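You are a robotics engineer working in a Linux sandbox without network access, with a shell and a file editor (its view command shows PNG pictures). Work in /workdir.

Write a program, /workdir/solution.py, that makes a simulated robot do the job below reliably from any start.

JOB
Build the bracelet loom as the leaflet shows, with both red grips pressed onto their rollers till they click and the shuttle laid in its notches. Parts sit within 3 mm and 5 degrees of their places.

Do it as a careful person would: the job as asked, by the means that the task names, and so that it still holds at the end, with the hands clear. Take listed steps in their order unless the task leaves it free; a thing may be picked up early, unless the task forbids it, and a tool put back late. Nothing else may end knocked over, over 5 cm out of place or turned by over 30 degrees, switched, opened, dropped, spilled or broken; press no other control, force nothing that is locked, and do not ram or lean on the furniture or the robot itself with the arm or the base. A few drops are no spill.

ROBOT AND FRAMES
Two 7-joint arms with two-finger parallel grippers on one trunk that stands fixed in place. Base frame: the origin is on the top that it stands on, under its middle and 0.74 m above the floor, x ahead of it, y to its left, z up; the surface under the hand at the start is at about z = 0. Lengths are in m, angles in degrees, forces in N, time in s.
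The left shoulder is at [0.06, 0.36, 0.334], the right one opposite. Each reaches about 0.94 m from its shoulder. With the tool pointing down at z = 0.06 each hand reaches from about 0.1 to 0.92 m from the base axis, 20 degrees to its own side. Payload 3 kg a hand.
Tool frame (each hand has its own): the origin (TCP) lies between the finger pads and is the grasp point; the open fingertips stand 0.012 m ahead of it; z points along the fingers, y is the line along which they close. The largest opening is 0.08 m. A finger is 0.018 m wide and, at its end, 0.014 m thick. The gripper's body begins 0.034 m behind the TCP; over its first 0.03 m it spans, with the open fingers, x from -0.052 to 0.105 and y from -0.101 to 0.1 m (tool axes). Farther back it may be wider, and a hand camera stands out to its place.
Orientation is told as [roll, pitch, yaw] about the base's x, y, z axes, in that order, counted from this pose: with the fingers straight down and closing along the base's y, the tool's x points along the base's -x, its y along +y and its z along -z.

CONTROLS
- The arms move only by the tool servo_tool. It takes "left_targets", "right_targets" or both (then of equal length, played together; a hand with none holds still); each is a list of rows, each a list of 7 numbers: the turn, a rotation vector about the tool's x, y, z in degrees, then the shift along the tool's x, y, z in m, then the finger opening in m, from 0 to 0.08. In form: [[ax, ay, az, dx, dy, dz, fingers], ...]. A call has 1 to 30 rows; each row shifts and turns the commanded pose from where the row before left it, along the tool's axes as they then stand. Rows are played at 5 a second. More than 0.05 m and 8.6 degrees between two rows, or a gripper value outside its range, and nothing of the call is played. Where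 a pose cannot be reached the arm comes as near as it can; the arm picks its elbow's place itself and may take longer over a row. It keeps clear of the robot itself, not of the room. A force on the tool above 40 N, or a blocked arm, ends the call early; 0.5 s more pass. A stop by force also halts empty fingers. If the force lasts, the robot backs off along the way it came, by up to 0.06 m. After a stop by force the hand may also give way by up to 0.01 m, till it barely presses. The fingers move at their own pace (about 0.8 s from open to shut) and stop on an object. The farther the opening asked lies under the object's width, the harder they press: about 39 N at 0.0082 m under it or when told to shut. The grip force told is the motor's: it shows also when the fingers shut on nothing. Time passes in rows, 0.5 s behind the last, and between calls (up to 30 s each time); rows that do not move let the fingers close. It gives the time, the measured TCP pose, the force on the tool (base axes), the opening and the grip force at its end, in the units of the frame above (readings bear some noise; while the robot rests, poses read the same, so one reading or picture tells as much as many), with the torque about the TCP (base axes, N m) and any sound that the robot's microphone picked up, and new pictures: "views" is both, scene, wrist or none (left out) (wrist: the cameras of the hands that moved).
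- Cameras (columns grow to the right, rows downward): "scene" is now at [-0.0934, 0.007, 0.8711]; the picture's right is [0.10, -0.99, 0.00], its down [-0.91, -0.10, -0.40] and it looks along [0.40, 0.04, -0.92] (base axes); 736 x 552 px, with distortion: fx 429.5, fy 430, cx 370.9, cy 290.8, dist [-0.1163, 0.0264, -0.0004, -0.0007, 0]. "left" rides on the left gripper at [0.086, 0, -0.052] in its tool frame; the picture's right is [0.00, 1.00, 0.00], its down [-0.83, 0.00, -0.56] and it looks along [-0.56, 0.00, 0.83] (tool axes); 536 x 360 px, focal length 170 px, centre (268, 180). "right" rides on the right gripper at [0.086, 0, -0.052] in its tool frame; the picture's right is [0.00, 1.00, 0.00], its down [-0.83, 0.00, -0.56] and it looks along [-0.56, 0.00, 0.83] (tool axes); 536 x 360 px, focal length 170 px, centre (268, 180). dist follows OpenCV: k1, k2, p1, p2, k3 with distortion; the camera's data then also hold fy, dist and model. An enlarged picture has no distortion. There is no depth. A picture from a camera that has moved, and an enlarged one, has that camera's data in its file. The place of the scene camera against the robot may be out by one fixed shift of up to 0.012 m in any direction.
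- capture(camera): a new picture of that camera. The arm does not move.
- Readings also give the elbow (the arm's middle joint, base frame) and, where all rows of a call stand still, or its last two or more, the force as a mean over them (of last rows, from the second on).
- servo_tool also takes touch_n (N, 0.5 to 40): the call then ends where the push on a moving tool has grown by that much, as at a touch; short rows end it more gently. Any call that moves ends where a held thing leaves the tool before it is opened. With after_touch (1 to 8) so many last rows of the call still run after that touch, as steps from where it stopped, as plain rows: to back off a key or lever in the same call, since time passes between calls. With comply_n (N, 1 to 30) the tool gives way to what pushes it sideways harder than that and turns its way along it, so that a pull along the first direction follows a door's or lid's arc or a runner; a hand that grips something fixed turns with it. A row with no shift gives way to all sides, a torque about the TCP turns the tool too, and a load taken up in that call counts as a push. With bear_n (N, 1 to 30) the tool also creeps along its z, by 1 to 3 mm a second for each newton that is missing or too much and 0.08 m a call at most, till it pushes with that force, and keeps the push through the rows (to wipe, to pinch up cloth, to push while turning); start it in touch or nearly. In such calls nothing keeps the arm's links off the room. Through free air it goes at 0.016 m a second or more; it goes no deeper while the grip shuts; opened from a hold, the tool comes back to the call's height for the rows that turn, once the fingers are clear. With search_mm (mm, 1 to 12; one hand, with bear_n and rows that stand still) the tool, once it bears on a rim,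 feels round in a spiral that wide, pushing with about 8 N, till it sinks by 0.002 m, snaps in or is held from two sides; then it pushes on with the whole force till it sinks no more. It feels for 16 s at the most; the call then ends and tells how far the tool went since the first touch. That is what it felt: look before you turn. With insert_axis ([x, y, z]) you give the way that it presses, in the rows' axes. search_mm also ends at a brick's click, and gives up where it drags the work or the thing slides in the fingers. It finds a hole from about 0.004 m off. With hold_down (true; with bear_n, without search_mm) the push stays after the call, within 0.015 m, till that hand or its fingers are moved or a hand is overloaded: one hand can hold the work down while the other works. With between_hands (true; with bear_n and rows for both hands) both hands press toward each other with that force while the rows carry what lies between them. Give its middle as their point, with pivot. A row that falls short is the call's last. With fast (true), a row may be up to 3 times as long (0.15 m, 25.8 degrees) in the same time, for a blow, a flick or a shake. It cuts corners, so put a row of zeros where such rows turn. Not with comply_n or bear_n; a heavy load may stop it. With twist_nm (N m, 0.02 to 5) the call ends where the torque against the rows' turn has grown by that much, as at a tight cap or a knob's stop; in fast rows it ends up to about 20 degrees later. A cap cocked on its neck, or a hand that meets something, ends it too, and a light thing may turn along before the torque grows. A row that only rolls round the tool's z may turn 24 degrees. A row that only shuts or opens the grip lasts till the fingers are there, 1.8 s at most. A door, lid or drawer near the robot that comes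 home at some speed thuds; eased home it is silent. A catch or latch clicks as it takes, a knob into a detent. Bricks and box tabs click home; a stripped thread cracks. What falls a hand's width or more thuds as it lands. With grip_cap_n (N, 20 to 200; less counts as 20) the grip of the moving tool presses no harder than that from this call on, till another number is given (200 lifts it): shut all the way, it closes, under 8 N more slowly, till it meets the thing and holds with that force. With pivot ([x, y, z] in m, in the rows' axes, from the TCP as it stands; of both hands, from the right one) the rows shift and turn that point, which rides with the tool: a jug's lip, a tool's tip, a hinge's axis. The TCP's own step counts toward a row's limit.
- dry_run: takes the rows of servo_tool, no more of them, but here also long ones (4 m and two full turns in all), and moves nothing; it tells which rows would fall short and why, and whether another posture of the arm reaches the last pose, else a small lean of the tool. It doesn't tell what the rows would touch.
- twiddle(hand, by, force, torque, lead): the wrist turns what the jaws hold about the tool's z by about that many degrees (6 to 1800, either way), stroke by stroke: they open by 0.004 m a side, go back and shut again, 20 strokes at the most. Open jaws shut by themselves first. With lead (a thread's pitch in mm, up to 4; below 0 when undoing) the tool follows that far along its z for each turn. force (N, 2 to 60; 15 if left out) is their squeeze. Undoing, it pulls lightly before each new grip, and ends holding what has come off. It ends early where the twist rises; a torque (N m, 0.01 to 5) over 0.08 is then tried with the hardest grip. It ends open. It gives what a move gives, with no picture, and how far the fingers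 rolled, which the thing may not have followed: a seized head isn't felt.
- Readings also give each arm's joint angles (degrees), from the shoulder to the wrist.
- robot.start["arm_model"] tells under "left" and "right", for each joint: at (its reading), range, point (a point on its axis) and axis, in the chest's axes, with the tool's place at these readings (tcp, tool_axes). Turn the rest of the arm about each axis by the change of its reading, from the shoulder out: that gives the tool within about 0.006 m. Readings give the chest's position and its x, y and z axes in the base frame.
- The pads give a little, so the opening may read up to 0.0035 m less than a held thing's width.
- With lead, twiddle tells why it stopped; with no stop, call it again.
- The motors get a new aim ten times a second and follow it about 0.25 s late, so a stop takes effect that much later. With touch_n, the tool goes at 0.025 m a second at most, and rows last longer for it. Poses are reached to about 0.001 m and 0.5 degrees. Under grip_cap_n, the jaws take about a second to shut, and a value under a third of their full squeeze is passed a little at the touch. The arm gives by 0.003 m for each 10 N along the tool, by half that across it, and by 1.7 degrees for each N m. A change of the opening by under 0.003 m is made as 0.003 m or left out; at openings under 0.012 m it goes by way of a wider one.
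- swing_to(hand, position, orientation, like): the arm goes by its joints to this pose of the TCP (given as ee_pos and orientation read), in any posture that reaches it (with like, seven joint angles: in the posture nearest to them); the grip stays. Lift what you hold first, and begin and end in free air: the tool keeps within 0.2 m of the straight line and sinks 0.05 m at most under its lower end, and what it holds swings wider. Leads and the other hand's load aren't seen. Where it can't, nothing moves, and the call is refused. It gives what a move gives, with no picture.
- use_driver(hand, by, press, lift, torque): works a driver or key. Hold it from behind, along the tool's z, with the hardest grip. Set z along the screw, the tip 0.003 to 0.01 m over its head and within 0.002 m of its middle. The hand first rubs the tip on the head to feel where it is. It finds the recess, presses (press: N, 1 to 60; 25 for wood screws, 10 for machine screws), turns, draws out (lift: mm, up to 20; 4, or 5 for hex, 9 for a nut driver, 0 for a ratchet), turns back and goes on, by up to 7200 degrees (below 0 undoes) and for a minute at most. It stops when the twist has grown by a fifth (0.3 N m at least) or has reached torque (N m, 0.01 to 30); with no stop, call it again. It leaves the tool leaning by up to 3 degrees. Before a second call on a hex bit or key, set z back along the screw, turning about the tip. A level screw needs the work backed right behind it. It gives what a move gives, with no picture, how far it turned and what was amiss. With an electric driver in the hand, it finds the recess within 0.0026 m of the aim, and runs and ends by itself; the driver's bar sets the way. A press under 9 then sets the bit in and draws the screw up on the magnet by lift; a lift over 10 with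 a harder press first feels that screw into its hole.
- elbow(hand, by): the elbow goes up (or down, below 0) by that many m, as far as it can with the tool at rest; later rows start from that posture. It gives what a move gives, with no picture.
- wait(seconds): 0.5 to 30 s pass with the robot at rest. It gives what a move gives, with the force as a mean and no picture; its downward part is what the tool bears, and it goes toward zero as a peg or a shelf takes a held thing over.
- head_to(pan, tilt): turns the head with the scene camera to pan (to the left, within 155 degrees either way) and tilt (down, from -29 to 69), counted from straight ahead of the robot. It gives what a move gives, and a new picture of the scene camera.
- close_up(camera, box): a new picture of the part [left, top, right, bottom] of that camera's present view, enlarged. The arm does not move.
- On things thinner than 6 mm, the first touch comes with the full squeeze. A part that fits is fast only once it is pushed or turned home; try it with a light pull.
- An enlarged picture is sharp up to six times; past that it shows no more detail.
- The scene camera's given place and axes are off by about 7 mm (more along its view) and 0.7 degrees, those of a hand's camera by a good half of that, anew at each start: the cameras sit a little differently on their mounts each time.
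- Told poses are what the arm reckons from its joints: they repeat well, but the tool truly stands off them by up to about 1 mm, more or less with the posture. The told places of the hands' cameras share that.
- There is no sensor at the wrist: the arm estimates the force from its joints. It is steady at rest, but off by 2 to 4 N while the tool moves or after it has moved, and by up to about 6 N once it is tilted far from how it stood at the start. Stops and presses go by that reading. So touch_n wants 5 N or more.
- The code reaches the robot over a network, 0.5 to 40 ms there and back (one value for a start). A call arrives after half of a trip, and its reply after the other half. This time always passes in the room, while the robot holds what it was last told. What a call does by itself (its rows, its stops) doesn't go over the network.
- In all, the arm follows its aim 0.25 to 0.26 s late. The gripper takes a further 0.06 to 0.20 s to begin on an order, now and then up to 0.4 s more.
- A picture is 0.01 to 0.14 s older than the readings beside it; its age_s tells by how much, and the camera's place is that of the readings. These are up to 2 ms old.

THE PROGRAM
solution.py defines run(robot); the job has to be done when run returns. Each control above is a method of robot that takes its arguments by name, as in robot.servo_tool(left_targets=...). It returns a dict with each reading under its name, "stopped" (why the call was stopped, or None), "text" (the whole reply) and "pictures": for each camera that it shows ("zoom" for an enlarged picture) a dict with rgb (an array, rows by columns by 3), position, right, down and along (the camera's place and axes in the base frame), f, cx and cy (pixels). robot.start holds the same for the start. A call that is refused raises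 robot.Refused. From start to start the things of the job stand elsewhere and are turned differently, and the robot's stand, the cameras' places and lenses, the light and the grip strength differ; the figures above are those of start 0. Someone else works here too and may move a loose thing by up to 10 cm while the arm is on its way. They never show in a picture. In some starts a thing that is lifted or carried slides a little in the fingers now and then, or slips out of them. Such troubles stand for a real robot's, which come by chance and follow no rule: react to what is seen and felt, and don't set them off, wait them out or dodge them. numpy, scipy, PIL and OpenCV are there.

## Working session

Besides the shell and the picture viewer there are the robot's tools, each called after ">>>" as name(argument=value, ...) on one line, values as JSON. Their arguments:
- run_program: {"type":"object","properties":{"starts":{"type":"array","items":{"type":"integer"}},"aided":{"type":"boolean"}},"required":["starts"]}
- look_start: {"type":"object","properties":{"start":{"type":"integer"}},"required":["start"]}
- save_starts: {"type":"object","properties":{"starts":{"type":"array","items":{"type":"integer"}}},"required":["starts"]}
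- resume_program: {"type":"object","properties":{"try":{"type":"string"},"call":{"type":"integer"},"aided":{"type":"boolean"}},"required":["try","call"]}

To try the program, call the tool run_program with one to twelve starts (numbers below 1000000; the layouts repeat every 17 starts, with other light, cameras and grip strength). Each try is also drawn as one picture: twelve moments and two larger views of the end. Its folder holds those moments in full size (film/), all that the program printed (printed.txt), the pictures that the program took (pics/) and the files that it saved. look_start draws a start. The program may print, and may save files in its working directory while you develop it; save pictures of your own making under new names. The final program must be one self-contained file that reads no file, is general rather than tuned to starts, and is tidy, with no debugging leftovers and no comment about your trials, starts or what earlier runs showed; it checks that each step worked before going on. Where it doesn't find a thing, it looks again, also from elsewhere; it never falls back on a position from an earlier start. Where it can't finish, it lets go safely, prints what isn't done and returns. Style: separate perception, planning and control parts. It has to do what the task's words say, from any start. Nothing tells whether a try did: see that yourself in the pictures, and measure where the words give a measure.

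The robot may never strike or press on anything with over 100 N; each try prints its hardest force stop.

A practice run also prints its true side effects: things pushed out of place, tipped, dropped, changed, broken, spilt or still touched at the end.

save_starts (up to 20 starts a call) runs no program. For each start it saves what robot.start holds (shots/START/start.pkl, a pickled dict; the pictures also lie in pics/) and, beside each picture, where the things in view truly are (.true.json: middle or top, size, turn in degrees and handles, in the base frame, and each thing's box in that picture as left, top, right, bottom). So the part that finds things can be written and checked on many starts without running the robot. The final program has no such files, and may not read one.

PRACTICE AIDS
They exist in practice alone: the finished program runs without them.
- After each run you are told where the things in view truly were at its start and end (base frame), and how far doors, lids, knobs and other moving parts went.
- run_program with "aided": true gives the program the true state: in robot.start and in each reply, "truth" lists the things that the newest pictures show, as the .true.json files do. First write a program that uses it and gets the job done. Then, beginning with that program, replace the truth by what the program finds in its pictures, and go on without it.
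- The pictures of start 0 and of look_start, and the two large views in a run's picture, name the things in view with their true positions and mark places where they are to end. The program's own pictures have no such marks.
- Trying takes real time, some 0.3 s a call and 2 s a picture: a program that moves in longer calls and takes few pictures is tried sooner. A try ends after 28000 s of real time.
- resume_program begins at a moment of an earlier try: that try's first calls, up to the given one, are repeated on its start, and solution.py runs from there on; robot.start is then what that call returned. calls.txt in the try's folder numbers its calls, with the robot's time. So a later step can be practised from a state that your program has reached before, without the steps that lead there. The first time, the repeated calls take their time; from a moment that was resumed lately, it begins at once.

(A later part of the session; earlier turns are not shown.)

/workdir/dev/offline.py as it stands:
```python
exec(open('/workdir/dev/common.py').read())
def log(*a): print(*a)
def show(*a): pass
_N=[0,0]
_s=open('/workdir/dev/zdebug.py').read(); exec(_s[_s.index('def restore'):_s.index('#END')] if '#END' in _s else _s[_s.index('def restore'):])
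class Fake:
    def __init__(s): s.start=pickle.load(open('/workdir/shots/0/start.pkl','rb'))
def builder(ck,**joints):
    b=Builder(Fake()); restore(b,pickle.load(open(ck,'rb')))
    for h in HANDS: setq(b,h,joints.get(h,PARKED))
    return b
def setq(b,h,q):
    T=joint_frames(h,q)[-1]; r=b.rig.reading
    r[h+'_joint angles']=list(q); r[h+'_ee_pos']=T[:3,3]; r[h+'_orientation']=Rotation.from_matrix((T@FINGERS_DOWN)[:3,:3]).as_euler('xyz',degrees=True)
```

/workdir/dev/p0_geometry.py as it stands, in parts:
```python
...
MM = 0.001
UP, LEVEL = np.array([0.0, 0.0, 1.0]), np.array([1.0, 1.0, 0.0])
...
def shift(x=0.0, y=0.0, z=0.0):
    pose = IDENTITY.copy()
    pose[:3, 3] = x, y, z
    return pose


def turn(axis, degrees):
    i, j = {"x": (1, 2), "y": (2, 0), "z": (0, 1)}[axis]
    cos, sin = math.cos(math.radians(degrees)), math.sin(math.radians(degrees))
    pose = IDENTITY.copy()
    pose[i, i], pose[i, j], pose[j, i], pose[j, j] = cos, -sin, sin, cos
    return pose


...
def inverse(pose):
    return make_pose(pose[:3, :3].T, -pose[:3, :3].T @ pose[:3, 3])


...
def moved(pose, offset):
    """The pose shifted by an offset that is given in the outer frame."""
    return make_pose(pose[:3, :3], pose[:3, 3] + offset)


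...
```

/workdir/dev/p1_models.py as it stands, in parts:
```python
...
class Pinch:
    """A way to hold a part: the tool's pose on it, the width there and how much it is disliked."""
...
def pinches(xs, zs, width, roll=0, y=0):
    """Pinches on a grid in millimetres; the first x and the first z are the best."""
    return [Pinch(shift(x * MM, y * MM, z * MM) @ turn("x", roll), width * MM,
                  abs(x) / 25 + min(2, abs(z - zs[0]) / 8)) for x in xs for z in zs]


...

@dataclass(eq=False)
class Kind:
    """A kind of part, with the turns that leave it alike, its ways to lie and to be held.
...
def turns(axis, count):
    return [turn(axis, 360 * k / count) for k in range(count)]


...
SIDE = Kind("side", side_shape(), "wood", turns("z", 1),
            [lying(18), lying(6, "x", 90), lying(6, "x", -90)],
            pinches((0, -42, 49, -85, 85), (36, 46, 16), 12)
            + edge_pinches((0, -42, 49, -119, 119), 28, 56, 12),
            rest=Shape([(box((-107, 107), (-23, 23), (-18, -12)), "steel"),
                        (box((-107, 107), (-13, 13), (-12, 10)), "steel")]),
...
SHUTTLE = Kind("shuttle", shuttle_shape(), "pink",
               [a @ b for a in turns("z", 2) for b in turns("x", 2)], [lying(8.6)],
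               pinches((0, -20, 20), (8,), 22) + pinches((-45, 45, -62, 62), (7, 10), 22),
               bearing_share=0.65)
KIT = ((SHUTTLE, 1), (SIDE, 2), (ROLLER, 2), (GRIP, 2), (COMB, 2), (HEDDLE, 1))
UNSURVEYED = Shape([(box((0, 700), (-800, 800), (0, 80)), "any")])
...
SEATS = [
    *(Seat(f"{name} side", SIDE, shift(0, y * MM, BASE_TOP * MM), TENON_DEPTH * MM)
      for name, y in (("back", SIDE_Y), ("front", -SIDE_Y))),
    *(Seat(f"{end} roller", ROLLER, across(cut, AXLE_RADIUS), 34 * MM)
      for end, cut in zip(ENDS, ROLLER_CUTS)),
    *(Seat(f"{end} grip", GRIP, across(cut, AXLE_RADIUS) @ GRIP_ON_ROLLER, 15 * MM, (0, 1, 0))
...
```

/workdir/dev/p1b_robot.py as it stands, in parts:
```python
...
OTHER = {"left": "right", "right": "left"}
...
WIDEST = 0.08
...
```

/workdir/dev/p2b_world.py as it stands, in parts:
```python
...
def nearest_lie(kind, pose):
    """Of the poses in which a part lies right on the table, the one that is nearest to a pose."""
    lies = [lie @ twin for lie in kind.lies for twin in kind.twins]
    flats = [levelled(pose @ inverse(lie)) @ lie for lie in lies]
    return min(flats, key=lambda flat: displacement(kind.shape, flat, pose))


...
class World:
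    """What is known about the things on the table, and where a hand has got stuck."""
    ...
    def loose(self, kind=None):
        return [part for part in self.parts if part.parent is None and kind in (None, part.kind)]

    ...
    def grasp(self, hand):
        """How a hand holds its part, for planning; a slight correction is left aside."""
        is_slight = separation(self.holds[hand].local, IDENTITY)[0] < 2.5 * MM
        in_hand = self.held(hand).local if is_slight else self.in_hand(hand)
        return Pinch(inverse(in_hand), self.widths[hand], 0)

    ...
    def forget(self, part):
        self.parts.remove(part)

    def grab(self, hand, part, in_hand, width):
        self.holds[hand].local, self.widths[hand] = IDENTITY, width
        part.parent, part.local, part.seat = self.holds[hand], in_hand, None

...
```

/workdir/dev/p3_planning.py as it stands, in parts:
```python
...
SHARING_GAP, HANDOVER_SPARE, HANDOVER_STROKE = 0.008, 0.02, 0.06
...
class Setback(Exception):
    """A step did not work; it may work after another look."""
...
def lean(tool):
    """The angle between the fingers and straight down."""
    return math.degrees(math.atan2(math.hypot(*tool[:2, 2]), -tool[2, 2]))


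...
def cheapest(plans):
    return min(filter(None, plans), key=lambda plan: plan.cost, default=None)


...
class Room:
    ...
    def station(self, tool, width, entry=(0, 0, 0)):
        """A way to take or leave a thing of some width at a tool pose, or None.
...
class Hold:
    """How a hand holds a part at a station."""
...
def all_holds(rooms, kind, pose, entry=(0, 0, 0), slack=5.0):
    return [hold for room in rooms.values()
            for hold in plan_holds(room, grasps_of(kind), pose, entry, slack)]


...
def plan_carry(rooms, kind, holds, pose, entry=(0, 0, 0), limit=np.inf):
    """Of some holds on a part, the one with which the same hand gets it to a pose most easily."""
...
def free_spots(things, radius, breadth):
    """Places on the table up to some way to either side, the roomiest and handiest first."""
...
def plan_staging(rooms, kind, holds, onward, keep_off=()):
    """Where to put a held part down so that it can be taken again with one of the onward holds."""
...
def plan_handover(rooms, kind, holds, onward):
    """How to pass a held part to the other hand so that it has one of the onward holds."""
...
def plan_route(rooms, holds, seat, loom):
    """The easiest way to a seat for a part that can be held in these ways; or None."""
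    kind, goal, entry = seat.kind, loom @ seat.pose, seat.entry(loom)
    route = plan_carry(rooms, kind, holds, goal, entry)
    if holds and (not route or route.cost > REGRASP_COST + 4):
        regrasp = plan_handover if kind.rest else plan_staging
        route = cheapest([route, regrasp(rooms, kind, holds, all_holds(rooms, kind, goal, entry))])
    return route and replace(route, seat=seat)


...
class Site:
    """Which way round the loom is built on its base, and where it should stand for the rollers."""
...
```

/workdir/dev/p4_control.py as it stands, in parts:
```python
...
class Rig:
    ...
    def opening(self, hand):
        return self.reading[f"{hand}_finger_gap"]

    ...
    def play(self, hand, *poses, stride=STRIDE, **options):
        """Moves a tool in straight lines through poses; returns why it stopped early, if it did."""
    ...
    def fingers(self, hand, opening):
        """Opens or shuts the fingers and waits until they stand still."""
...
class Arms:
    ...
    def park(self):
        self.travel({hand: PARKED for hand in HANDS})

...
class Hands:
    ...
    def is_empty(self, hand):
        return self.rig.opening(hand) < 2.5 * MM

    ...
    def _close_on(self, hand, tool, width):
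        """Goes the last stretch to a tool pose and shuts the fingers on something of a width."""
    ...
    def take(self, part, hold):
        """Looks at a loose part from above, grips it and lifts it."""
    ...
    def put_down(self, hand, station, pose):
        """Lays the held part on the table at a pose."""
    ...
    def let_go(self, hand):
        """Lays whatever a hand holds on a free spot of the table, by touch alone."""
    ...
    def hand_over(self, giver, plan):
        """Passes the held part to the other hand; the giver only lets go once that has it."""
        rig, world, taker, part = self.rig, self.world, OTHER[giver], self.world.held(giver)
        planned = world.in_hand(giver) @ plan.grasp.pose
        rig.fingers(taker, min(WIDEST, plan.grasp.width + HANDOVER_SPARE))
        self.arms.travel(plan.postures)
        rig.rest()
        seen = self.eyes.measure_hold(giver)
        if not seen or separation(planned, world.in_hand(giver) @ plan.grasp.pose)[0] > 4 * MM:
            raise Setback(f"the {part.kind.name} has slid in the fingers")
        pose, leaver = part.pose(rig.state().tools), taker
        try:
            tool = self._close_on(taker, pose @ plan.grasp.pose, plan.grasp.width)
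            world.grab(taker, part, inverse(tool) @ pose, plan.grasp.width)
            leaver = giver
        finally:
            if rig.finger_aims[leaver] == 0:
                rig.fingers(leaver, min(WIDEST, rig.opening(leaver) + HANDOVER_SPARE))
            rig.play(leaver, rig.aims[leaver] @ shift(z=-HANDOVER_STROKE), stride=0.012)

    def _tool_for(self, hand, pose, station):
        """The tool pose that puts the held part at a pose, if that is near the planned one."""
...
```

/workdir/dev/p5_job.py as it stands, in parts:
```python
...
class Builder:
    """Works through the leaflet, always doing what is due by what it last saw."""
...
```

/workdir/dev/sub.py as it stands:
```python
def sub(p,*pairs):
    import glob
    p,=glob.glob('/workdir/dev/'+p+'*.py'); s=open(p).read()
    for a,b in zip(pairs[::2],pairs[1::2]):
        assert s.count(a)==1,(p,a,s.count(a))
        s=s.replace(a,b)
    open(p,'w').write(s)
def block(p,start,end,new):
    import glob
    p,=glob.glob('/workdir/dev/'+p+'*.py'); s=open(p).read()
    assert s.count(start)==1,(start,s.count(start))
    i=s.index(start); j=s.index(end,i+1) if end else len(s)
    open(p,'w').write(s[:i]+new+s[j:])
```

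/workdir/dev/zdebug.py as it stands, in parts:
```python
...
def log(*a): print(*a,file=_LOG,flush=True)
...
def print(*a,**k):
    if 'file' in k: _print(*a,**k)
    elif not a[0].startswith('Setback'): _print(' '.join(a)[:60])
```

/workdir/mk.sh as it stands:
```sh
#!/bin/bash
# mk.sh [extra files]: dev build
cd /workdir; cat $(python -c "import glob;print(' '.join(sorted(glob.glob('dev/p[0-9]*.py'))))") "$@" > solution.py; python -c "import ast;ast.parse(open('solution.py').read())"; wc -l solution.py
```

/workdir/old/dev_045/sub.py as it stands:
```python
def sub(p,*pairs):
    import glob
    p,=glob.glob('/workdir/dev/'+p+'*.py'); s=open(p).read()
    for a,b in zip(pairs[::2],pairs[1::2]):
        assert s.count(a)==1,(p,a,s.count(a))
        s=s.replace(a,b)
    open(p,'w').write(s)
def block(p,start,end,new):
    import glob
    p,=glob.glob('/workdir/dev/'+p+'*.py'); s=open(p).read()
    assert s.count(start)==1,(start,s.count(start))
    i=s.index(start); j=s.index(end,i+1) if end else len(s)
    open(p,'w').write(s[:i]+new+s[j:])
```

```bash
cd /workdir; cat dev/p2b_world.py
```

```text
class Part(Body):
    """A part of the kit: loose on the table, held in a hand, or seated in the loom."""

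    def __init__(self, kind, local, parent=None):
        super().__init__(kind.shape, local, parent)
        self.kind, self.seat, self.clicked = kind, None, False
        self.last_agreement = 0.8
        self.play = ON_AXLE if kind in (ROLLER, GRIP) else IN_SEAT
        self.slip = ROLLED_IN_HAND if kind is SHUTTLE else SLID_IN_HAND

    def awaits_click(self):
        return self.kind is GRIP and not self.clicked

    def rests(self):
        """The rest that the part is in: a plate can only stand on its edge if one holds it."""
        stands = self.kind.rest and np.allclose(self.local[2], self.kind.lies[0][2], atol=3 * MM)
        return [Body(self.kind.rest, self.local, self.parent)] if stands else []


def levelled(pose):
    return shift(*pose[:2, 3]) @ turn("z", heading(pose[:3, 0]))


def half_turned(shape, pose):
    """The pose turned end for end about the upright through the shape's middle."""
    middle = shift(*apply(pose, shape.middle))
    return middle @ turn("z", 180) @ inverse(middle) @ pose


def nearest_twin(kind, pose, other):
    """Of the poses in which a part looks as it does at pose, the one that is nearest to other."""
    return min((pose @ twin for twin in kind.twins), key=lambda twin: separation(twin, other)[1])


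def mismatch(kind, pose, other):
    return separation(nearest_twin(kind, pose, other), other)


def displacement(shape, a, b):
    """How far any corner of a shape moves from one pose to another."""
    return np.linalg.norm(apply(a - b, shape.corners), axis=1).max()


def nearest_lie(kind, pose):
    """Of the poses in which a part lies right on the table, the one that is nearest to a pose."""
    lies = [lie @ twin for lie in kind.lies for twin in kind.twins]
    flats = [levelled(pose @ inverse(lie)) @ lie for lie in lies]
    return min(flats, key=lambda flat: displacement(kind.shape, flat, pose))


def distinct(kind, poses, count):
    """The first few poses that differ clearly from all before them."""
    chosen = []
    for pose in poses:
        if len(chosen) < count and all(mismatch(kind, pose, other)[1] > 25 for other in chosen):
            chosen.append(pose)
    return chosen


def either_way(kind, trial, pose, margin=0.035):
    """Score and pose from a trial of a pose; end for end if that does better by a margin."""
    kept = trial(pose)
    if kind.reversal is None:
        return kept
    turned = trial(kept[1] @ kind.reversal)
    if turned[0] > kept[0] + margin:
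        kept = trial(turned[1] @ kind.reversal)
    return turned if turned[0] > kept[0] + margin else kept


def touches(part, bodies, margin=3 * MM):
    return gap([(part.shape, part.pose())], [(body.shape, body.pose()) for body in bodies]) < margin


def uppermost(parts):
    """Those loose parts that no other one leans on; one that is askew leans on what it touches."""
    askew = [part for part in parts
             if not np.allclose(part.local, nearest_lie(part.kind, part.local), atol=MM)]
    return [part for part in parts if part in askew or not touches(part, askew)]


def sits_in(seat, pose):
    """True if a pose in the loom's frame is in a seat; a grip need only be on its axle."""
    miss = to_twist(inverse(seat.pose) @ nearest_twin(seat.kind, pose, seat.pose))
    angle = np.degrees(np.linalg.norm(miss[4 if seat.kind in (ROLLER, GRIP) else 3:]))
    if seat.kind is GRIP:
        return abs(miss[0]) < seat.depth and np.linalg.norm(miss[1:3]) < 5 * MM and angle < 25
    end_play = MM if seat.kind is ROLLER else 0
    return math.hypot(max(0, abs(miss[0]) - end_play), *miss[1:3]) < 2.7 * MM and angle < 4.5


class World:
    """What is known about the things on the table, and where a hand has got stuck."""

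    def __init__(self):
        self.base = None
        self.parts, self.rests, self.furniture, self.snags = [], [], [], []
        self.holds = {hand: Correction(hand) for hand in HANDS}
        self.widths, self.clicked_seats = {}, set()

    def bodies(self, *without):
        everything = [self.base, *self.parts, *self.rests, *self.furniture]
        return [body for body in everything if body and body not in without]

    def solids(self, *without):
        """Shapes and poses of the bodies that are not in a hand."""
        return [(body.shape, body.pose()) for body in self.bodies(*map(self.held, HANDS), *without)]

    def loose(self, kind=None):
        return [part for part in self.parts if part.parent is None and kind in (None, part.kind)]

    def fallen_on_loom(self):
        return [part for part in self.loose() if touches(part, [self.base, *self.seated()], 2 * MM)]

    def seated(self, kind=None):
        return [part for part in self.parts if part.seat and kind in (None, part.kind)]

    def unclicked(self):
        return [grip for grip in self.seated(GRIP) if not grip.clicked]

    def held(self, hand):
        return next((part for part in self.parts if part.parent is self.holds[hand]), None)

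    def missing(self):
        return [kind for kind, count in KIT
                for _ in range(count - sum(part.kind is kind for part in self.parts))]

    def open_seats(self):
        return [seat for seat in SEATS if all(part.seat is not seat for part in self.parts)]

    def due_seats(self):
        seats = self.open_seats()
        return [seat for seat in seats if seat.kind is seats[0].kind]

    def in_hand(self, hand):
        """The pose of the held part in the tool's frame."""
        return self.holds[hand].local @ self.held(hand).local

    def grasp(self, hand):
        """How a hand holds its part, for planning; a slight correction is left aside."""
        is_slight = separation(self.holds[hand].local, IDENTITY)[0] < 2.5 * MM
        in_hand = self.held(hand).local if is_slight else self.in_hand(hand)
        return Pinch(inverse(in_hand), self.widths[hand], 0)

    def add(self, kind, pose):
        part = Part(kind, pose)
        self.parts.append(part)
        self.rests += part.rests()
        self.lay(part, pose)

    def forget(self, part):
        self.parts.remove(part)

    def grab(self, hand, part, in_hand, width):
        self.holds[hand].local, self.widths[hand] = IDENTITY, width
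        part.parent, part.local, part.seat = self.holds[hand], in_hand, None

    def lay(self, part, pose):
        """Notes where a part has come to rest, which may be one of the open seats."""
        part.parent, part.local, part.seat = None, pose, None
        local = inverse(self.base.local) @ pose
        for seat in self.open_seats():
            if seat.kind is part.kind and sits_in(seat, local):
                short = min(0, (inverse(seat.pose) @ local)[0, 3]) if part.awaits_click() else 0
                part.parent, part.local, part.seat = self.base, seat.pose @ shift(x=short), seat
        part.clicked &= part.seat is not None

    def fit_loom(self, views, reaches=FINE, without=None):
        """Fits the loom to the first view, and the other views to that and to what is held.

        Returns the loom's agreement.
        """
        loom = [self.base, *(part for part in self.seated() if part is not without)]
        held = [part for part in map(self.held, HANDS) if part and views[1:]]
        self.base.local = levelled(self.base.local)
        spreads = {self.base: ON_TABLE} | {part.parent: FIRM_IN_HAND for part in held}
        spreads |= {view.play: view.play_spread for view in views[1:]}
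        fit(views, loom + held, spreads, self.bodies(), reaches)
        return agreement(views, loom, self.bodies())

    def _track(self, views, part, frame, steady, astray):
        """Fits a part as if it had stayed put and, unless that does well, as if it had moved.

        Returns the agreement, and whether a move explains the pictures clearly better.
        """
        start, trials = frame.expected(), []
        for spread, reaches in ((steady, FINE), (astray, FINE), (astray, COARSE + FINE)):
            frame.local = start
            fit(views, [part], {frame: spread}, self.bodies(), reaches)
            score, has_moved = agreement(views, [part], self.bodies()), spread is astray
            trials.append((score - has_moved * (0.36 - 0.3 * score), score, has_moved, frame.local))
            if score > 0.85:
                break
        log("track", part.kind.name, *[(round(float(t[1]), 2), tw(inverse(start) @ t[3])) for t in trials])
        _, score, has_moved, frame.local = best_of(trials)
        return score, has_moved

    def fit_held(self, views, hand):
        """Fits how a part sits in a hand, where it may have slid; returns the agreement."""
        part = self.held(hand)
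        score, has_slid = self._track(views, part, self.holds[hand], FIRM_IN_HAND, part.slip)
        if has_slid:
            log("SLID")
            self.grab(hand, part, self.in_hand(hand), self.widths[hand])
        return score

    def fit_seated(self, views, part):
        """The agreement and the fitted pose of a part that should be in its seat."""
        def trial(local):
            part.local = local
            return self._track(views, part, part, part.play, FREE)[0], part.local

        self.fit_loom(views, without=part)
        seated = part.local
        score, fitted = either_way(part.kind, trial, seated)
        part.local = seated
        return score, self.base.local @ fitted

    def looks_disturbed(self, view, part):
        """True if the scene camera bears a seated part out much less than it did last time."""
        seated, before = part.local, part.last_agreement
        fit([view], [part], {part: part.play}, self.bodies(), FINE[1:])
        part.last_agreement = agreement([view], [part], self.bodies())
        part.local = seated
        return part.last_agreement < before - 0.2


def find_leaflet(view):
    """The leaflet, which stands at the far side of the table and faces the robot."""
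    search = ColourSearch(view, LEAFLET, [])
    places = np.array(list(itertools.product((0.5, 0.6), np.linspace(-0.3, 0.3, 5), [0.13])))
    hits = [search.best_turn(pixel, 35, IDENTITY, (-98, -90, -82))
            for pixel in view.project(places)]
    boards = [Body(LEAFLET.shape, pose) for _, pose in hits]
    for board in boards:
        fit([view], [board], {board: (20, 20, 6, 0.5, 0.5, 5)}, reaches=COARSE + FINE[:1])
    return max(boards, key=lambda board: agreement([view], [board]))


def try_lying(view, kind, others, pose):
    """How well a part that lies about at a pose fits a view, and its fitted pose."""
    footing, eye = Frame(shift(*pose[:2, 3])), view.pose()[:3, 3]
    part = Part(kind, inverse(footing.local) @ pose, footing)
    others = others + part.rests()
    depth_error = 6 * np.linalg.norm(pose[:3, 3] - eye) ** 2
    fit([view], [part], {footing: (10, 10, 0.3 + depth_error, 0.05, 0.05, 5)}, others)
    sight = part.pose()[:3, 3] - eye
    place = levelled(moved(footing.local, -sight * footing.local[2, 3] / sight[2]))
    return agreement([view], [part], others), place @ part.local


def identify(view, kind, place, slack, others):
    """Score and pose of the best fit of a part that lies on the table near a place."""
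    search, scale, pixel = ColourSearch(view, kind, others), view.scale(place), view.project(place)
    hits = [search.best_turn(pixel, int(slack * scale) + 2, lie) for lie in kind.lies]
    poses = [pose for score, pose in hits if score > best_of(hits)[0] - 0.2]
    poses += [search.slide(half_turned(kind.shape, pose), int(0.02 * scale))[1]
              for pose in poses if mismatch(kind, pose, half_turned(kind.shape, pose))[1] > 1]
    trial = functools.partial(try_lying, view, kind, others)
    return either_way(kind, trial, best_of(map(trial, poses))[1], margin=0)


def locate(views, kind, place, world):
    """Score and pose of the best fit of a part that lies anyhow near a place."""
    search = StraySearch(views, kind.shape, place, world.bodies())
    middle, near_views = shift(*kind.shape.middle), views[:4]

    def trial(pose, spread=FREE):
        footing = Frame(shift(*(pose @ middle)[:3, 3]))
        part = Part(kind, inverse(footing.local) @ pose, footing)
        others = world.bodies() + Part(kind, pose).rests()
        fit(near_views, [part], {footing: spread}, others, COARSE[2:] + FINE)
        colour_score = search.scores(part.pose()[None])[0]
        return agreement(near_views, [part], others) * colour_score, part.pose()

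    guesses = distinct(kind, search.candidates(), 6)
    likeliest = apply(guesses[0], kind.shape.middle)
    _, usual = identify(views[0], kind, likeliest, 0.03, world.bodies(*world.rests))
    score, best = best_of(map(trial, [usual, *guesses]))
    for angles in ((180,), (-14, 14), (180,), (-7, 7)):
        variants = [best @ middle @ turn(axis, angle) @ inverse(middle)
                    for axis in "xyz" for angle in angles]
        score, best = best_of([(score, best), *map(trial, variants)])
    flats = usual, nearest_lie(kind, best)
    flat_score, flat = best_of(trial(pose, RIGHT_ON_TABLE) for pose in flats)
    change = displacement(kind.shape, nearest_twin(kind, flat, best), best)
    log("locate", kind.name, f"free {score:.2f} flat {flat_score:.2f} {change:.4f}")
    if flat_score > score - 0.05 - 0.2 * ramp(change, 6 * MM, 3 * MM):
        return max(score, flat_score), nearest_lie(kind, flat)
    return score, best
```

```bash
cd /workdir; sed -n 385,499p dev/p2_perception.py
```

```text
        self.view, self.kind = view, kind
        self.unseen = covering(view, known) > 0
        self.likeness = np.where(self.unseen, np.float32(0.2), view.likeness(kind.colour))

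    def _scores(self, pose, slack):
        """How well the patch fits for each shift of up to slack pixels; 1 is perfect."""
        pixels = self.view.project(apply(pose, self.kind.shape.corners))
        corner = np.floor(pixels.min(axis=0)).astype(int) - self.RING - 2
        size = np.ceil(pixels.max(axis=0)).astype(int) + self.RING + 3 - corner
        if (size > 2 * self.view.size).any():
            return np.zeros((2 * slack + 1, 2 * slack + 1), np.float32)
        patch = silhouette(self.view, self.kind.shape, pose, [self.kind.colour], corner, size)
        whole = silhouette(self.view, self.kind.shape, pose, COLOURS, corner, size)
        ring = cv2.dilate(whole, None, iterations=self.RING + 1) - cv2.dilate(whole, None)
        inner = patch * cv2.blur(np.float32(patch), (3, 3)) ** 3
        kernel = np.float32(inner / max(inner.sum(), 1) - 0.7 * ring / max(ring.sum(), 1))
        window = cv2.warpAffine(self.likeness, np.c_[np.eye(2), slack - corner].astype(float),
                                tuple((size + 2 * slack).tolist()), flags=cv2.INTER_NEAREST,
                                borderValue=0.2)
        return cv2.matchTemplate(window, kernel, cv2.TM_CCORR)

    def slide(self, pose, slack):
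        """The best score near a pose, and the pose shifted there."""
        _, score, _, place = cv2.minMaxLoc(self._scores(pose, slack))
        middle = apply(pose, self.kind.shape.middle)
        there = self.view.on_plane(self.view.project(middle) + place - slack, middle[2])
        return score, moved(pose, there - middle)

    def is_gone(self, pose):
        """True if the place is in plain view and does not show the part."""
        patch = silhouette(self.view, self.kind.shape, pose, [self.kind.colour]) > 0
        return patch.any() and self.unseen[patch].mean() < 0.25 and self.slide(pose, 2)[0] < 0.3

    def best_turn(self, pixel, slack, lie, yaws=range(0, 360, 10)):
        """Score and pose of the best match near a pixel, for one way to lie."""
        centre = self.kind.shape.middle
        middle = apply(lie, centre)

        def placed(place, yaw):
            return shift(*place[:2]) @ turn("z", yaw) @ shift(*-middle[:2]) @ lie

        place = self.view.on_plane(pixel, middle[2])
        for narrower in (3, 1, 0):
            trials = [(*self.slide(placed(place, yaw), slack), yaw) for yaw in yaws]
            score, pose, yaw = best_of(trials)
            place, yaws, slack = apply(pose, centre), yaw + narrower * np.arange(-2, 3), 4
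        return score, pose

    def candidates(self, least=0.33):
        """Scores and poses of what may be the part, the likeliest first."""
        found = [self.best_turn(pixel, slack, lie)
                 for pixel, slack in patches(self.view, self.likeness > 0.5, self.kind.shape.radius)
                 for lie in self.kind.lies]
        return sorted((hit for hit in found if hit[0] > least), key=lambda hit: -hit[0])


class StraySearch:
    """Looks in several views for a part near a place; it may lie on other things at any slant."""

    SAMPLES = 120

    def __init__(self, views, shape, place, known):
        self.shape, self.place, self.random = shape, place, np.random.default_rng(0)
        telling = np.flatnonzero(~np.isin(shape.edge_colours, ("any", "steel")))
        chosen = self.random.choice(telling, self.SAMPLES, replace=False)
        self.clues, self.count = [], len(views) * self.SAMPLES
        for view, colour in itertools.product(views, np.unique(shape.edge_colours[chosen])):
            points = shape.edge_points[chosen][shape.edge_colours[chosen] == colour]
            plain = view.likeness(colour) > 0.5 + covering(view, known, ["any"])
            masks = plain, unexplained(view, colour, known)
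            distances = np.array([cv2.distanceTransform(np.uint8(mask == 0), cv2.DIST_L2, 3)
                                  for mask in masks])
            self.clues.append((view, points, distances / view.scale(place), covering(view, known)))

    def scores(self, poses, blur=3 * MM):
        """For each pose the share of the part that falls on its colour.

        What may be hidden counts less, and a good deal of the colour has to be such as no known
        body accounts for.
        """
        borne_out = novel = 0.0
        for view, points, distances, covered in self.clues:
            placed = points @ poses[:, :3, :3].transpose(0, 2, 1) + poses[:, None, :3, 3]
            pixels = view.project(placed).round().astype(int)
            columns, rows = pixels.clip(0, view.size - 1).T
            beyond = np.abs(pixels.T - (columns, rows)).max(axis=0) / view.scale(self.place)
            on_colour, on_novel = ramp(distances[:, rows, columns] + beyond, blur, 0)
            above_table = ramp(placed[..., 2].T, -blur, 0)
            credit = np.maximum(on_colour, 0.35 * covered[rows, columns])
            borne_out += (credit * above_table).sum(axis=0)
            novel += on_novel.sum(axis=0)
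        return borne_out / self.count * ramp(novel / self.count, 0, 0.4)

    def _jolted(self, poses, shifts, rotations):
        jolts = np.tile(IDENTITY, (len(poses), 1, 1))
        jolts[:, :3, :3], jolts[:, :3, 3] = rotations.as_matrix(), shifts + self.shape.middle
        return poses @ jolts @ shift(*-self.shape.middle)

    def candidates(self, starts=3000, climbers=150):
        """Poses that random climbs from many starts end at, the likeliest first."""
        random, radius = self.random, self.shape.radius
        spans = self.shape.high - self.shape.middle
        levers = np.sqrt(spans @ spans - spans ** 2)
        poses = self._jolted(np.tile(shift(*self.place - self.shape.middle), (starts, 1, 1)),
                             random.normal(0, 0.02 + radius / 6, (starts, 3)),
                             Rotation.random(starts, random))
        poses = poses[np.argsort(-self.scores(poses, 0.04))[:climbers]]
        for blur in np.geomspace(0.04, 3 * MM, 25):
            scores = self.scores(poses, blur)
            for _ in range(12):
                shifts, arcs = random.normal(0, blur / 4, (2, climbers, 3))
                trials = self._jolted(poses, shifts, Rotation.from_rotvec(arcs / levers))
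                gains = np.maximum(self.scores(trials, blur) - scores, 0)
                poses[gains > 0], scores = trials[gains > 0], scores + gains
        return poses[np.argsort(-scores)]
```

```bash
cd /workdir; cp -r dev old/dev_048; sed -n 1,135p dev/p4_control.py | grep -n "Snag\|Setback"; cat > /tmp/e1.py <<'EOF'
exec(open('dev/sub.py').read())
sub('p1_', '''@dataclass(eq=False)
class Kind:''', '''def rolled_pinches(xs, z, width, roll):
    """Pinches for a part that has come to rest rolled about its length."""
    return [Pinch(turn("x", roll) @ pinch.pose, pinch.width, pinch.cost + 1)
            for pinch in pinches(xs, (z,), width)]


@dataclass(eq=False)
class Kind:''',
'''               pinches((0, -20, 20), (8,), 22) + pinches((-45, 45, -62, 62), (7, 10), 22),
''','''               pinches((0, -20, 20), (8,), 22) + pinches((-45, 45, -62, 62), (7, 10), 22)
               + rolled_pinches((0, -20, 20), 5, 19, 45) + rolled_pinches((0, -20, 20), 5, 16, 90),
''')
sub('p3', '''        regrasp = plan_handover if kind.rest else plan_staging
        route = cheapest([route, regrasp(rooms, kind, holds, all_holds(rooms, kind, goal, entry))])
''', '''        onward = all_holds(rooms, kind, goal, entry)
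        staging = None if kind.rest else plan_staging(rooms, kind, holds, onward)
        route = cheapest([route, staging or plan_handover(rooms, kind, holds, onward)])
''')
EOF
python /tmp/e1.py; ./mk.sh dev/zdebug.py; cat > /tmp/t1.py <<'EOF'
exec(open('/workdir/dev/offline.py').read())
import time
for ck in (573, 651, 778, 880):
    b=builder(f'runs/048_start146/ck{ck}.pkl'); w=b.world
    part=w.loose(SHUTTLE)[0]
    p0=part.local
    for name,pose in (('45',p0),('90',moved(nearest_lie(SHUTTLE,p0),0.0039*UP)@turn('x',90)),('0',nearest_lie(SHUTTLE,p0))):
        part.local=pose
        t=time.time()
        rooms=b.arms.rooms(part); holds=all_holds(rooms,SHUTTLE,part.local)
        r=plan_route(rooms,holds,SEATS[-1],w.base.local)
        print(ck,name,len(holds),r and (r.first.hand,round(r.cost,1),round(lean(r.first.station.tool)),r.first.grasp.pose[:3,3].round(3),'place',r.place and round(lean(r.place.tool)),'stage',r.stage is not None,'handover',r.handover and r.handover.grasp.pose[:3,3].round(3)),round(time.time()-t,1))
EOF
python /tmp/t1.py
```

```text
52:            raise Setback(f"{control} was refused: {refusal}") from refusal
117:            raise Snag(f"the {hand} hand was stopped: {stopped}")
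3197 solution.py
573 45 6 ('right', np.float64(11.8), 3, array([ 0.   , -0.004,  0.004]), 'place', None, 'stage', False, 'handover', array([ 0.062, -0.   , -0.007])) 1.8
573 90 27 ('right', np.float64(11.6), 15, array([ 0.   ,  0.005, -0.   ]), 'place', None, 'stage', False, 'handover', array([ 0.062, -0.   , -0.007])) 1.7
573 0 61 ('right', np.float64(1.5), 0, array([0.   , 0.   , 0.008]), 'place', 0, 'stage', False, 'handover', None) 0.8
651 45 4 ('right', np.float64(12.1), 1, array([ 0.   , -0.004,  0.004]), 'place', None, 'stage', False, 'handover', array([ 0.062, -0.   , -0.007])) 1.6
651 90 25 ('right', np.float64(11.9), 15, array([0.   , 0.005, 0.   ]), 'place', None, 'stage', False, 'handover', array([-0.062,  0.   ,  0.007])) 1.7
651 0 69 ('right', np.float64(2.1), 0, array([0.   , 0.   , 0.008]), 'place', 0, 'stage', False, 'handover', None) 0.5
778 45 6 ('right', np.float64(12.7), 2, array([ 0.   , -0.004,  0.004]), 'place', None, 'stage', False, 'handover', array([ 0.062,  0.   , -0.007])) 1.7
778 90 23 ('right', np.float64(12.9), 15, array([0.   , 0.005, 0.   ]), 'place', None, 'stage', False, 'handover', array([-0.062,  0.   ,  0.007])) 1.8
778 0 76 ('right', np.float64(2.7), 0, array([0.   , 0.   , 0.008]), 'place', 0, 'stage', False, 'handover', None) 0.6
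880 45 0 None 0.1
880 90 14 ('left', np.float64(14.6), 15, array([0.02 , 0.005, 0.   ]), 'place', None, 'stage', False, 'handover', array([-0.062,  0.   ,  0.007])) 1.8
880 0 48 ('right', np.float64(6.4), 0, array([ 0.062, -0.   ,  0.007]), 'place', 0, 'stage', False, 'handover', None) 0.6
```

```bash
cd /workdir; cat dev/zrake.py; cat dev/zplates.py | head -60
```

```text
def run(robot):
    b=Builder(robot); w=b.world; rig=b.rig; b.get_bearings(); b.eyes.survey(); b.site=Site(w.base.local,w.base.local,0)
    p=w.loose(SHUTTLE)[0]; stroke=np.array([.075,.2,0])-p.local[:3,3]*LEVEL; rooms=b.arms.rooms(p)
    best=cheapest(Drag(h,st,stroke,False,20*share+st.cost) for share,tool in fingertip_tools(SHUTTLE,p.local,-unit(stroke)) for h in HANDS if share<.4 and (st:=rooms[h].station(tool,None)) and rooms[h].can_sweep(st,stroke))
    if best: b.hands.drag(p,best)
    w.snags=[]
    def step(f):
        try:
            b.eyes.survey(); checkpoint(b); return f()
        except Setback as e:
            log('SETBACK',e)
            with contextlib.suppress(Setback): b.recover()
    def out():
        p=w.loose(SHUTTLE)[0]
        if p.local[0,3]>.158: print('cleared'); return True
        b.clear_away(p)
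    for k in range(6):
        if step(out): break
    for kind in (GRIP,ROLLER):
        step(lambda: b.draw_out(sorted(w.loose(kind),key=lambda p:np.linalg.norm(p.local[:3,3]-SHOULDERS['right']))))
    step(lambda: log('END',[(t['name'],t['centre'],t['tilt']) for t in rig.truth if 'roller' in t['name']]))


_P.update(side=0,comb=.6,heddle=.7,shuttle=.9); _MAX.update(shuttle=2)
_open0=World.open_seats
World.open_seats=lambda self:[s for s in _open0(self) if s.kind not in (ROLLER,GRIP)]
Builder.best_site=lambda self,start: Site(start,start,0)
Builder.awkward_part=lambda self: None
```

```bash
cd /workdir; cat > /tmp/e2.py <<'EOF'
exec(open('dev/sub.py').read())
sub('p4', '''        try:
            tool = self._close_on(taker, pose @ plan.grasp.pose, plan.grasp.width)
            world.grab(taker, part, inverse(tool) @ pose, plan.grasp.width)
            leaver = giver
        finally:
            if rig.finger_aims[leaver] == 0:
                rig.fingers(leaver, min(WIDEST, rig.opening(leaver) + HANDOVER_SPARE))
            rig.play(leaver, rig.aims[leaver] @ shift(z=-HANDOVER_STROKE), stride=0.012)
''', '''        with contextlib.suppress(Setback):
            tool = self._close_on(taker, pose @ plan.grasp.pose, plan.grasp.width)
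            world.grab(taker, part, inverse(tool) @ pose, plan.grasp.width)
            leaver = giver
        if rig.finger_aims[leaver] == 0:
            rig.fingers(leaver, min(WIDEST, rig.opening(leaver) + HANDOVER_SPARE))
        rig.play(leaver, rig.aims[leaver] @ shift(z=-HANDOVER_STROKE), stride=0.012)
        if leaver == taker:
            if not self.is_empty(giver):
                self.let_go(giver)
            raise Setback(f"the {taker} hand did not get hold of the {part.kind.name}")
''')
EOF
python /tmp/e2.py
cat > dev/ztilt.py <<'EOF'


_open0=World.open_seats
World.open_seats=lambda self:[s for s in _open0(self) if s.kind in (SIDE,SHUTTLE)]
Builder.best_site=lambda self,start: Site(start,start,0)
Builder.awkward_part=lambda self: None
_fit0=Builder.fit_next; _TILT=[]
def _fit(self,seats,parts):
    w=self.world
    if seats[0].kind is SHUTTLE and not _TILT:
        p=list(parts)[0]; rooms=self.arms.rooms(p)
        roll,z=((45,.0103),(90,.0125))[int(abs(w.base.local[1,3])*1e5)%3==0]
        spot=next(free_spots(rooms['left'].things,.08,.44))
        for yaw in turns('z',8):
            pose=shift(*spot[:2],z)@yaw@turn('x',roll)
            onward=[h for h in all_holds(rooms,SHUTTLE,moved(pose,MM*UP)) if lean(h.station.tool)<20]
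            r=plan_handover(rooms,SHUTTLE,all_holds(rooms,SHUTTLE,p.local),onward)
            if r: break
        log('===== TILT',roll,r and r.cost)
        self.hands.take(p,r.first); self.hands.hand_over(r.first.hand,r.handover)
        h=OTHER[r.first.hand]; self.arms.park()
        c=plan_carry(self.arms.rooms(),SHUTTLE,[Hold(h,w.grasp(h),None,0)],moved(pose,MM*UP))
        self.hands.put_down(h,c.place,pose); w.forget(p); _TILT.append(1)
        return
    return _fit0(self,seats,parts)
Builder.fit_next=_fit
EOF
./mk.sh dev/zdebug.py dev/ztilt.py
```

```text
3226 solution.py
```

>>> run_program(starts=[146,141,149,152], aided=true)

```text
start 146: the program ran to its end; ended at 360 s after 260 calls; force stops 0; side effects: none; picture: runs/049_start146/film.png
truly, at the start (base frame, m): loom base middle [0.222, -0.03, 0.011], turned 19.0 degrees; loom side middle [0.352, 0.233, 0.04], turned -98.0 degrees; warp roller middle [0.239, -0.307, 0.013], turned -96.0 degrees; warp comb middle [0.424, -0.225, 0.022], turned -116.0 degrees; loom side middle [0.416, 0.225, 0.04], turned -98.0 degrees; warp roller middle [0.272, -0.406, 0.013], turned -112.0 degrees; warp comb middle [0.469, -0.247, 0.022], turned -116.0 degrees; heddle middle [0.518, -0.271, 0.042], turned -116.0 degrees; shuttle middle [0.251, 0.308, 0.009], turned -102.0 degrees; roller grip middle [0.436, -0.087, 0.011], turned 58.0 degrees; roller grip middle [0.36, -0.553, 0.011], turned -114.0 degrees; leaflet middle [0.613, 0.066, 0.133], turned -92.0 degrees; parts rest middle [0.471, -0.248, 0.009], turned -116.0 degrees; parts rest middle [0.384, 0.229, 0.014], turned -98.0 degrees
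truly, at the end (base frame, m): loom base middle [0.222, -0.03, 0.011], turned 19.0 degrees; loom side middle [0.207, 0.012, 0.044], turned 19.0 degrees; warp roller middle [0.239, -0.307, 0.013], turned -96.0 degrees; warp comb middle [0.424, -0.225, 0.022], turned -116.0 degrees; loom side middle [0.237, -0.072, 0.044], turned 19.0 degrees; warp roller middle [0.272, -0.406, 0.013], turned -112.0 degrees; warp comb middle [0.469, -0.247, 0.022], turned -116.0 degrees; heddle middle [0.518, -0.271, 0.042], turned -116.0 degrees; shuttle middle [0.246, -0.022, 0.074], turned 109.0 degrees; roller grip middle [0.436, -0.087, 0.011], turned 58.0 degrees; roller grip middle [0.36, -0.553, 0.011], turned -114.0 degrees
The loom is built.

start 141: the program ran to its end; ended at 365 s after 261 calls; force stops 0; side effects: none; picture: runs/049_start141/film.png
truly, at the start (base frame, m): loom base middle [0.369, 0.035, 0.011], turned -78.0 degrees; loom side middle [0.41, 0.343, 0.04], turned -97.0 degrees; warp roller middle [0.421, -0.325, 0.013], turned -87.0 degrees; warp comb middle [0.368, -0.221, 0.022], turned -86.0 degrees; loom side middle [0.475, 0.335, 0.04], turned -97.0 degrees; warp roller middle [0.406, -0.421, 0.013], turned -86.0 degrees; warp comb middle [0.418, -0.218, 0.022], turned -86.0 degrees; heddle middle [0.473, -0.214, 0.042], turned -86.0 degrees; shuttle middle [0.189, 0.043, 0.009], turned 32.0 degrees; roller grip middle [0.167, -0.203, 0.011], turned -143.0 degrees; roller grip middle [0.213, -0.312, 0.011], turned -16.0 degrees; leaflet middle [0.626, 0.046, 0.133], turned -89.0 degrees; parts rest middle [0.42, -0.218, 0.009], turned -86.0 degrees; parts rest middle [0.442, 0.339, 0.014], turned -97.0 degrees
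truly, at the end (base frame, m): loom base middle [0.369, 0.035, 0.011], turned -78.0 degrees; loom side middle [0.325, 0.027, 0.044], turned 102.0 degrees; warp roller middle [0.421, -0.325, 0.013], turned -87.0 degrees; warp comb middle [0.368, -0.221, 0.022], turned -86.0 degrees; loom side middle [0.413, 0.045, 0.044], turned 102.0 degrees; warp roller middle [0.406, -0.421, 0.013], turned -86.0 degrees; warp comb middle [0.418, -0.218, 0.022], turned -86.0 degrees; heddle middle [0.473, -0.214, 0.042], turned -86.0 degrees; shuttle middle [0.364, 0.06, 0.074], turned 11.0 degrees; roller grip middle [0.167, -0.203, 0.011], turned -143.0 degrees; roller grip middle [0.213, -0.312, 0.011], turned -16.0 degrees; parts rest middle [0.442, 0.339, 0.014], turned -97.0 degrees
The loom is built.

start 149: the program ran to its end; ended at 387 s after 274 calls; force stops 0; side effects: none; picture: runs/049_start149/film.png
truly, at the start (base frame, m): loom base middle [0.367, -0.028, 0.011], turned -125.0 degrees; loom side middle [0.346, 0.294, 0.04], turned -66.0 degrees; warp roller middle [0.363, -0.382, 0.013], turned -86.0 degrees; warp comb middle [0.306, -0.279, 0.022], turned -91.0 degrees; loom side middle [0.405, 0.321, 0.04], turned -66.0 degrees; warp roller middle [0.327, -0.532, 0.013], turned -100.0 degrees; warp comb middle [0.356, -0.28, 0.022], turned -91.0 degrees; heddle middle [0.411, -0.281, 0.042], turned -91.0 degrees; shuttle middle [0.087, 0.109, 0.009], turned -110.0 degrees; roller grip middle [0.236, -0.435, 0.011], turned 157.0 degrees; roller grip middle [0.157, -0.167, 0.011], turned -28.0 degrees; leaflet middle [0.617, -0.006, 0.133], turned -91.0 degrees; parts rest middle [0.358, -0.28, 0.009], turned -91.0 degrees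; parts rest middle [0.376, 0.307, 0.014], turned -66.0 degrees
truly, at the end (base frame, m): loom base middle [0.367, -0.028, 0.011], turned -125.0 degrees; loom side middle [0.33, -0.002, 0.044], turned 55.0 degrees; warp roller middle [0.363, -0.382, 0.013], turned -86.0 degrees; warp comb middle [0.306, -0.279, 0.022], turned -91.0 degrees; loom side middle [0.403, -0.054, 0.044], turned 55.0 degrees; warp roller middle [0.327, -0.532, 0.013], turned -100.0 degrees; warp comb middle [0.356, -0.28, 0.022], turned -91.0 degrees; heddle middle [0.411, -0.281, 0.042], turned -91.0 degrees; shuttle middle [0.381, -0.007, 0.074], turned 145.0 degrees; roller grip middle [0.236, -0.435, 0.011], turned 157.0 degrees; roller grip middle [0.157, -0.167, 0.011], turned -28.0 degrees; parts rest middle [0.376, 0.307, 0.014], turned -66.0 degrees; parts rest middle [0.358, -0.28, 0.009], turned -91.0 degrees
The loom is built.

start 152: the program ran to its end; ended at 332 s after 243 calls; force stops 0; side effects: none; picture: runs/049_start152/film.png
truly, at the start (base frame, m): loom base middle [0.374, 0.055, 0.011], turned -65.0 degrees; loom side middle [0.402, 0.383, 0.04], turned -67.0 degrees; warp roller middle [0.276, -0.325, 0.013], turned -87.0 degrees; warp comb middle [0.329, -0.181, 0.022], turned -95.0 degrees; loom side middle [0.462, 0.408, 0.04], turned -67.0 degrees; warp roller middle [0.265, -0.398, 0.013], turned -75.0 degrees; warp comb middle [0.378, -0.185, 0.022], turned -95.0 degrees; heddle middle [0.433, -0.19, 0.042], turned -95.0 degrees; shuttle middle [0.304, 0.406, 0.009], turned 94.0 degrees; roller grip middle [0.24, -0.222, 0.011], turned -26.0 degrees; roller grip middle [0.186, 0.059, 0.011], turned 147.0 degrees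; leaflet middle [0.61, 0.019, 0.133], turned -91.0 degrees; parts rest middle [0.381, -0.186, 0.009], turned -95.0 degrees; parts rest middle [0.432, 0.396, 0.014], turned -67.0 degrees
truly, at the end (base frame, m): loom base middle [0.374, 0.054, 0.011], turned -65.0 degrees; loom side middle [0.333, 0.035, 0.044], turned 115.0 degrees; warp roller middle [0.276, -0.325, 0.013], turned -87.0 degrees; warp comb middle [0.329, -0.181, 0.022], turned -95.0 degrees; loom side middle [0.415, 0.073, 0.044], turned 115.0 degrees; warp roller middle [0.265, -0.398, 0.013], turned -75.0 degrees; warp comb middle [0.378, -0.185, 0.022], turned -95.0 degrees; heddle middle [0.433, -0.19, 0.042], turned -95.0 degrees; shuttle middle [0.364, 0.078, 0.074], turned -156.0 degrees; roller grip middle [0.24, -0.222, 0.011], turned -26.0 degrees; roller grip middle [0.186, 0.059, 0.011], turned 147.0 degrees; parts rest middle [0.432, 0.396, 0.014], turned -68.0 degrees
The loom is built.
```

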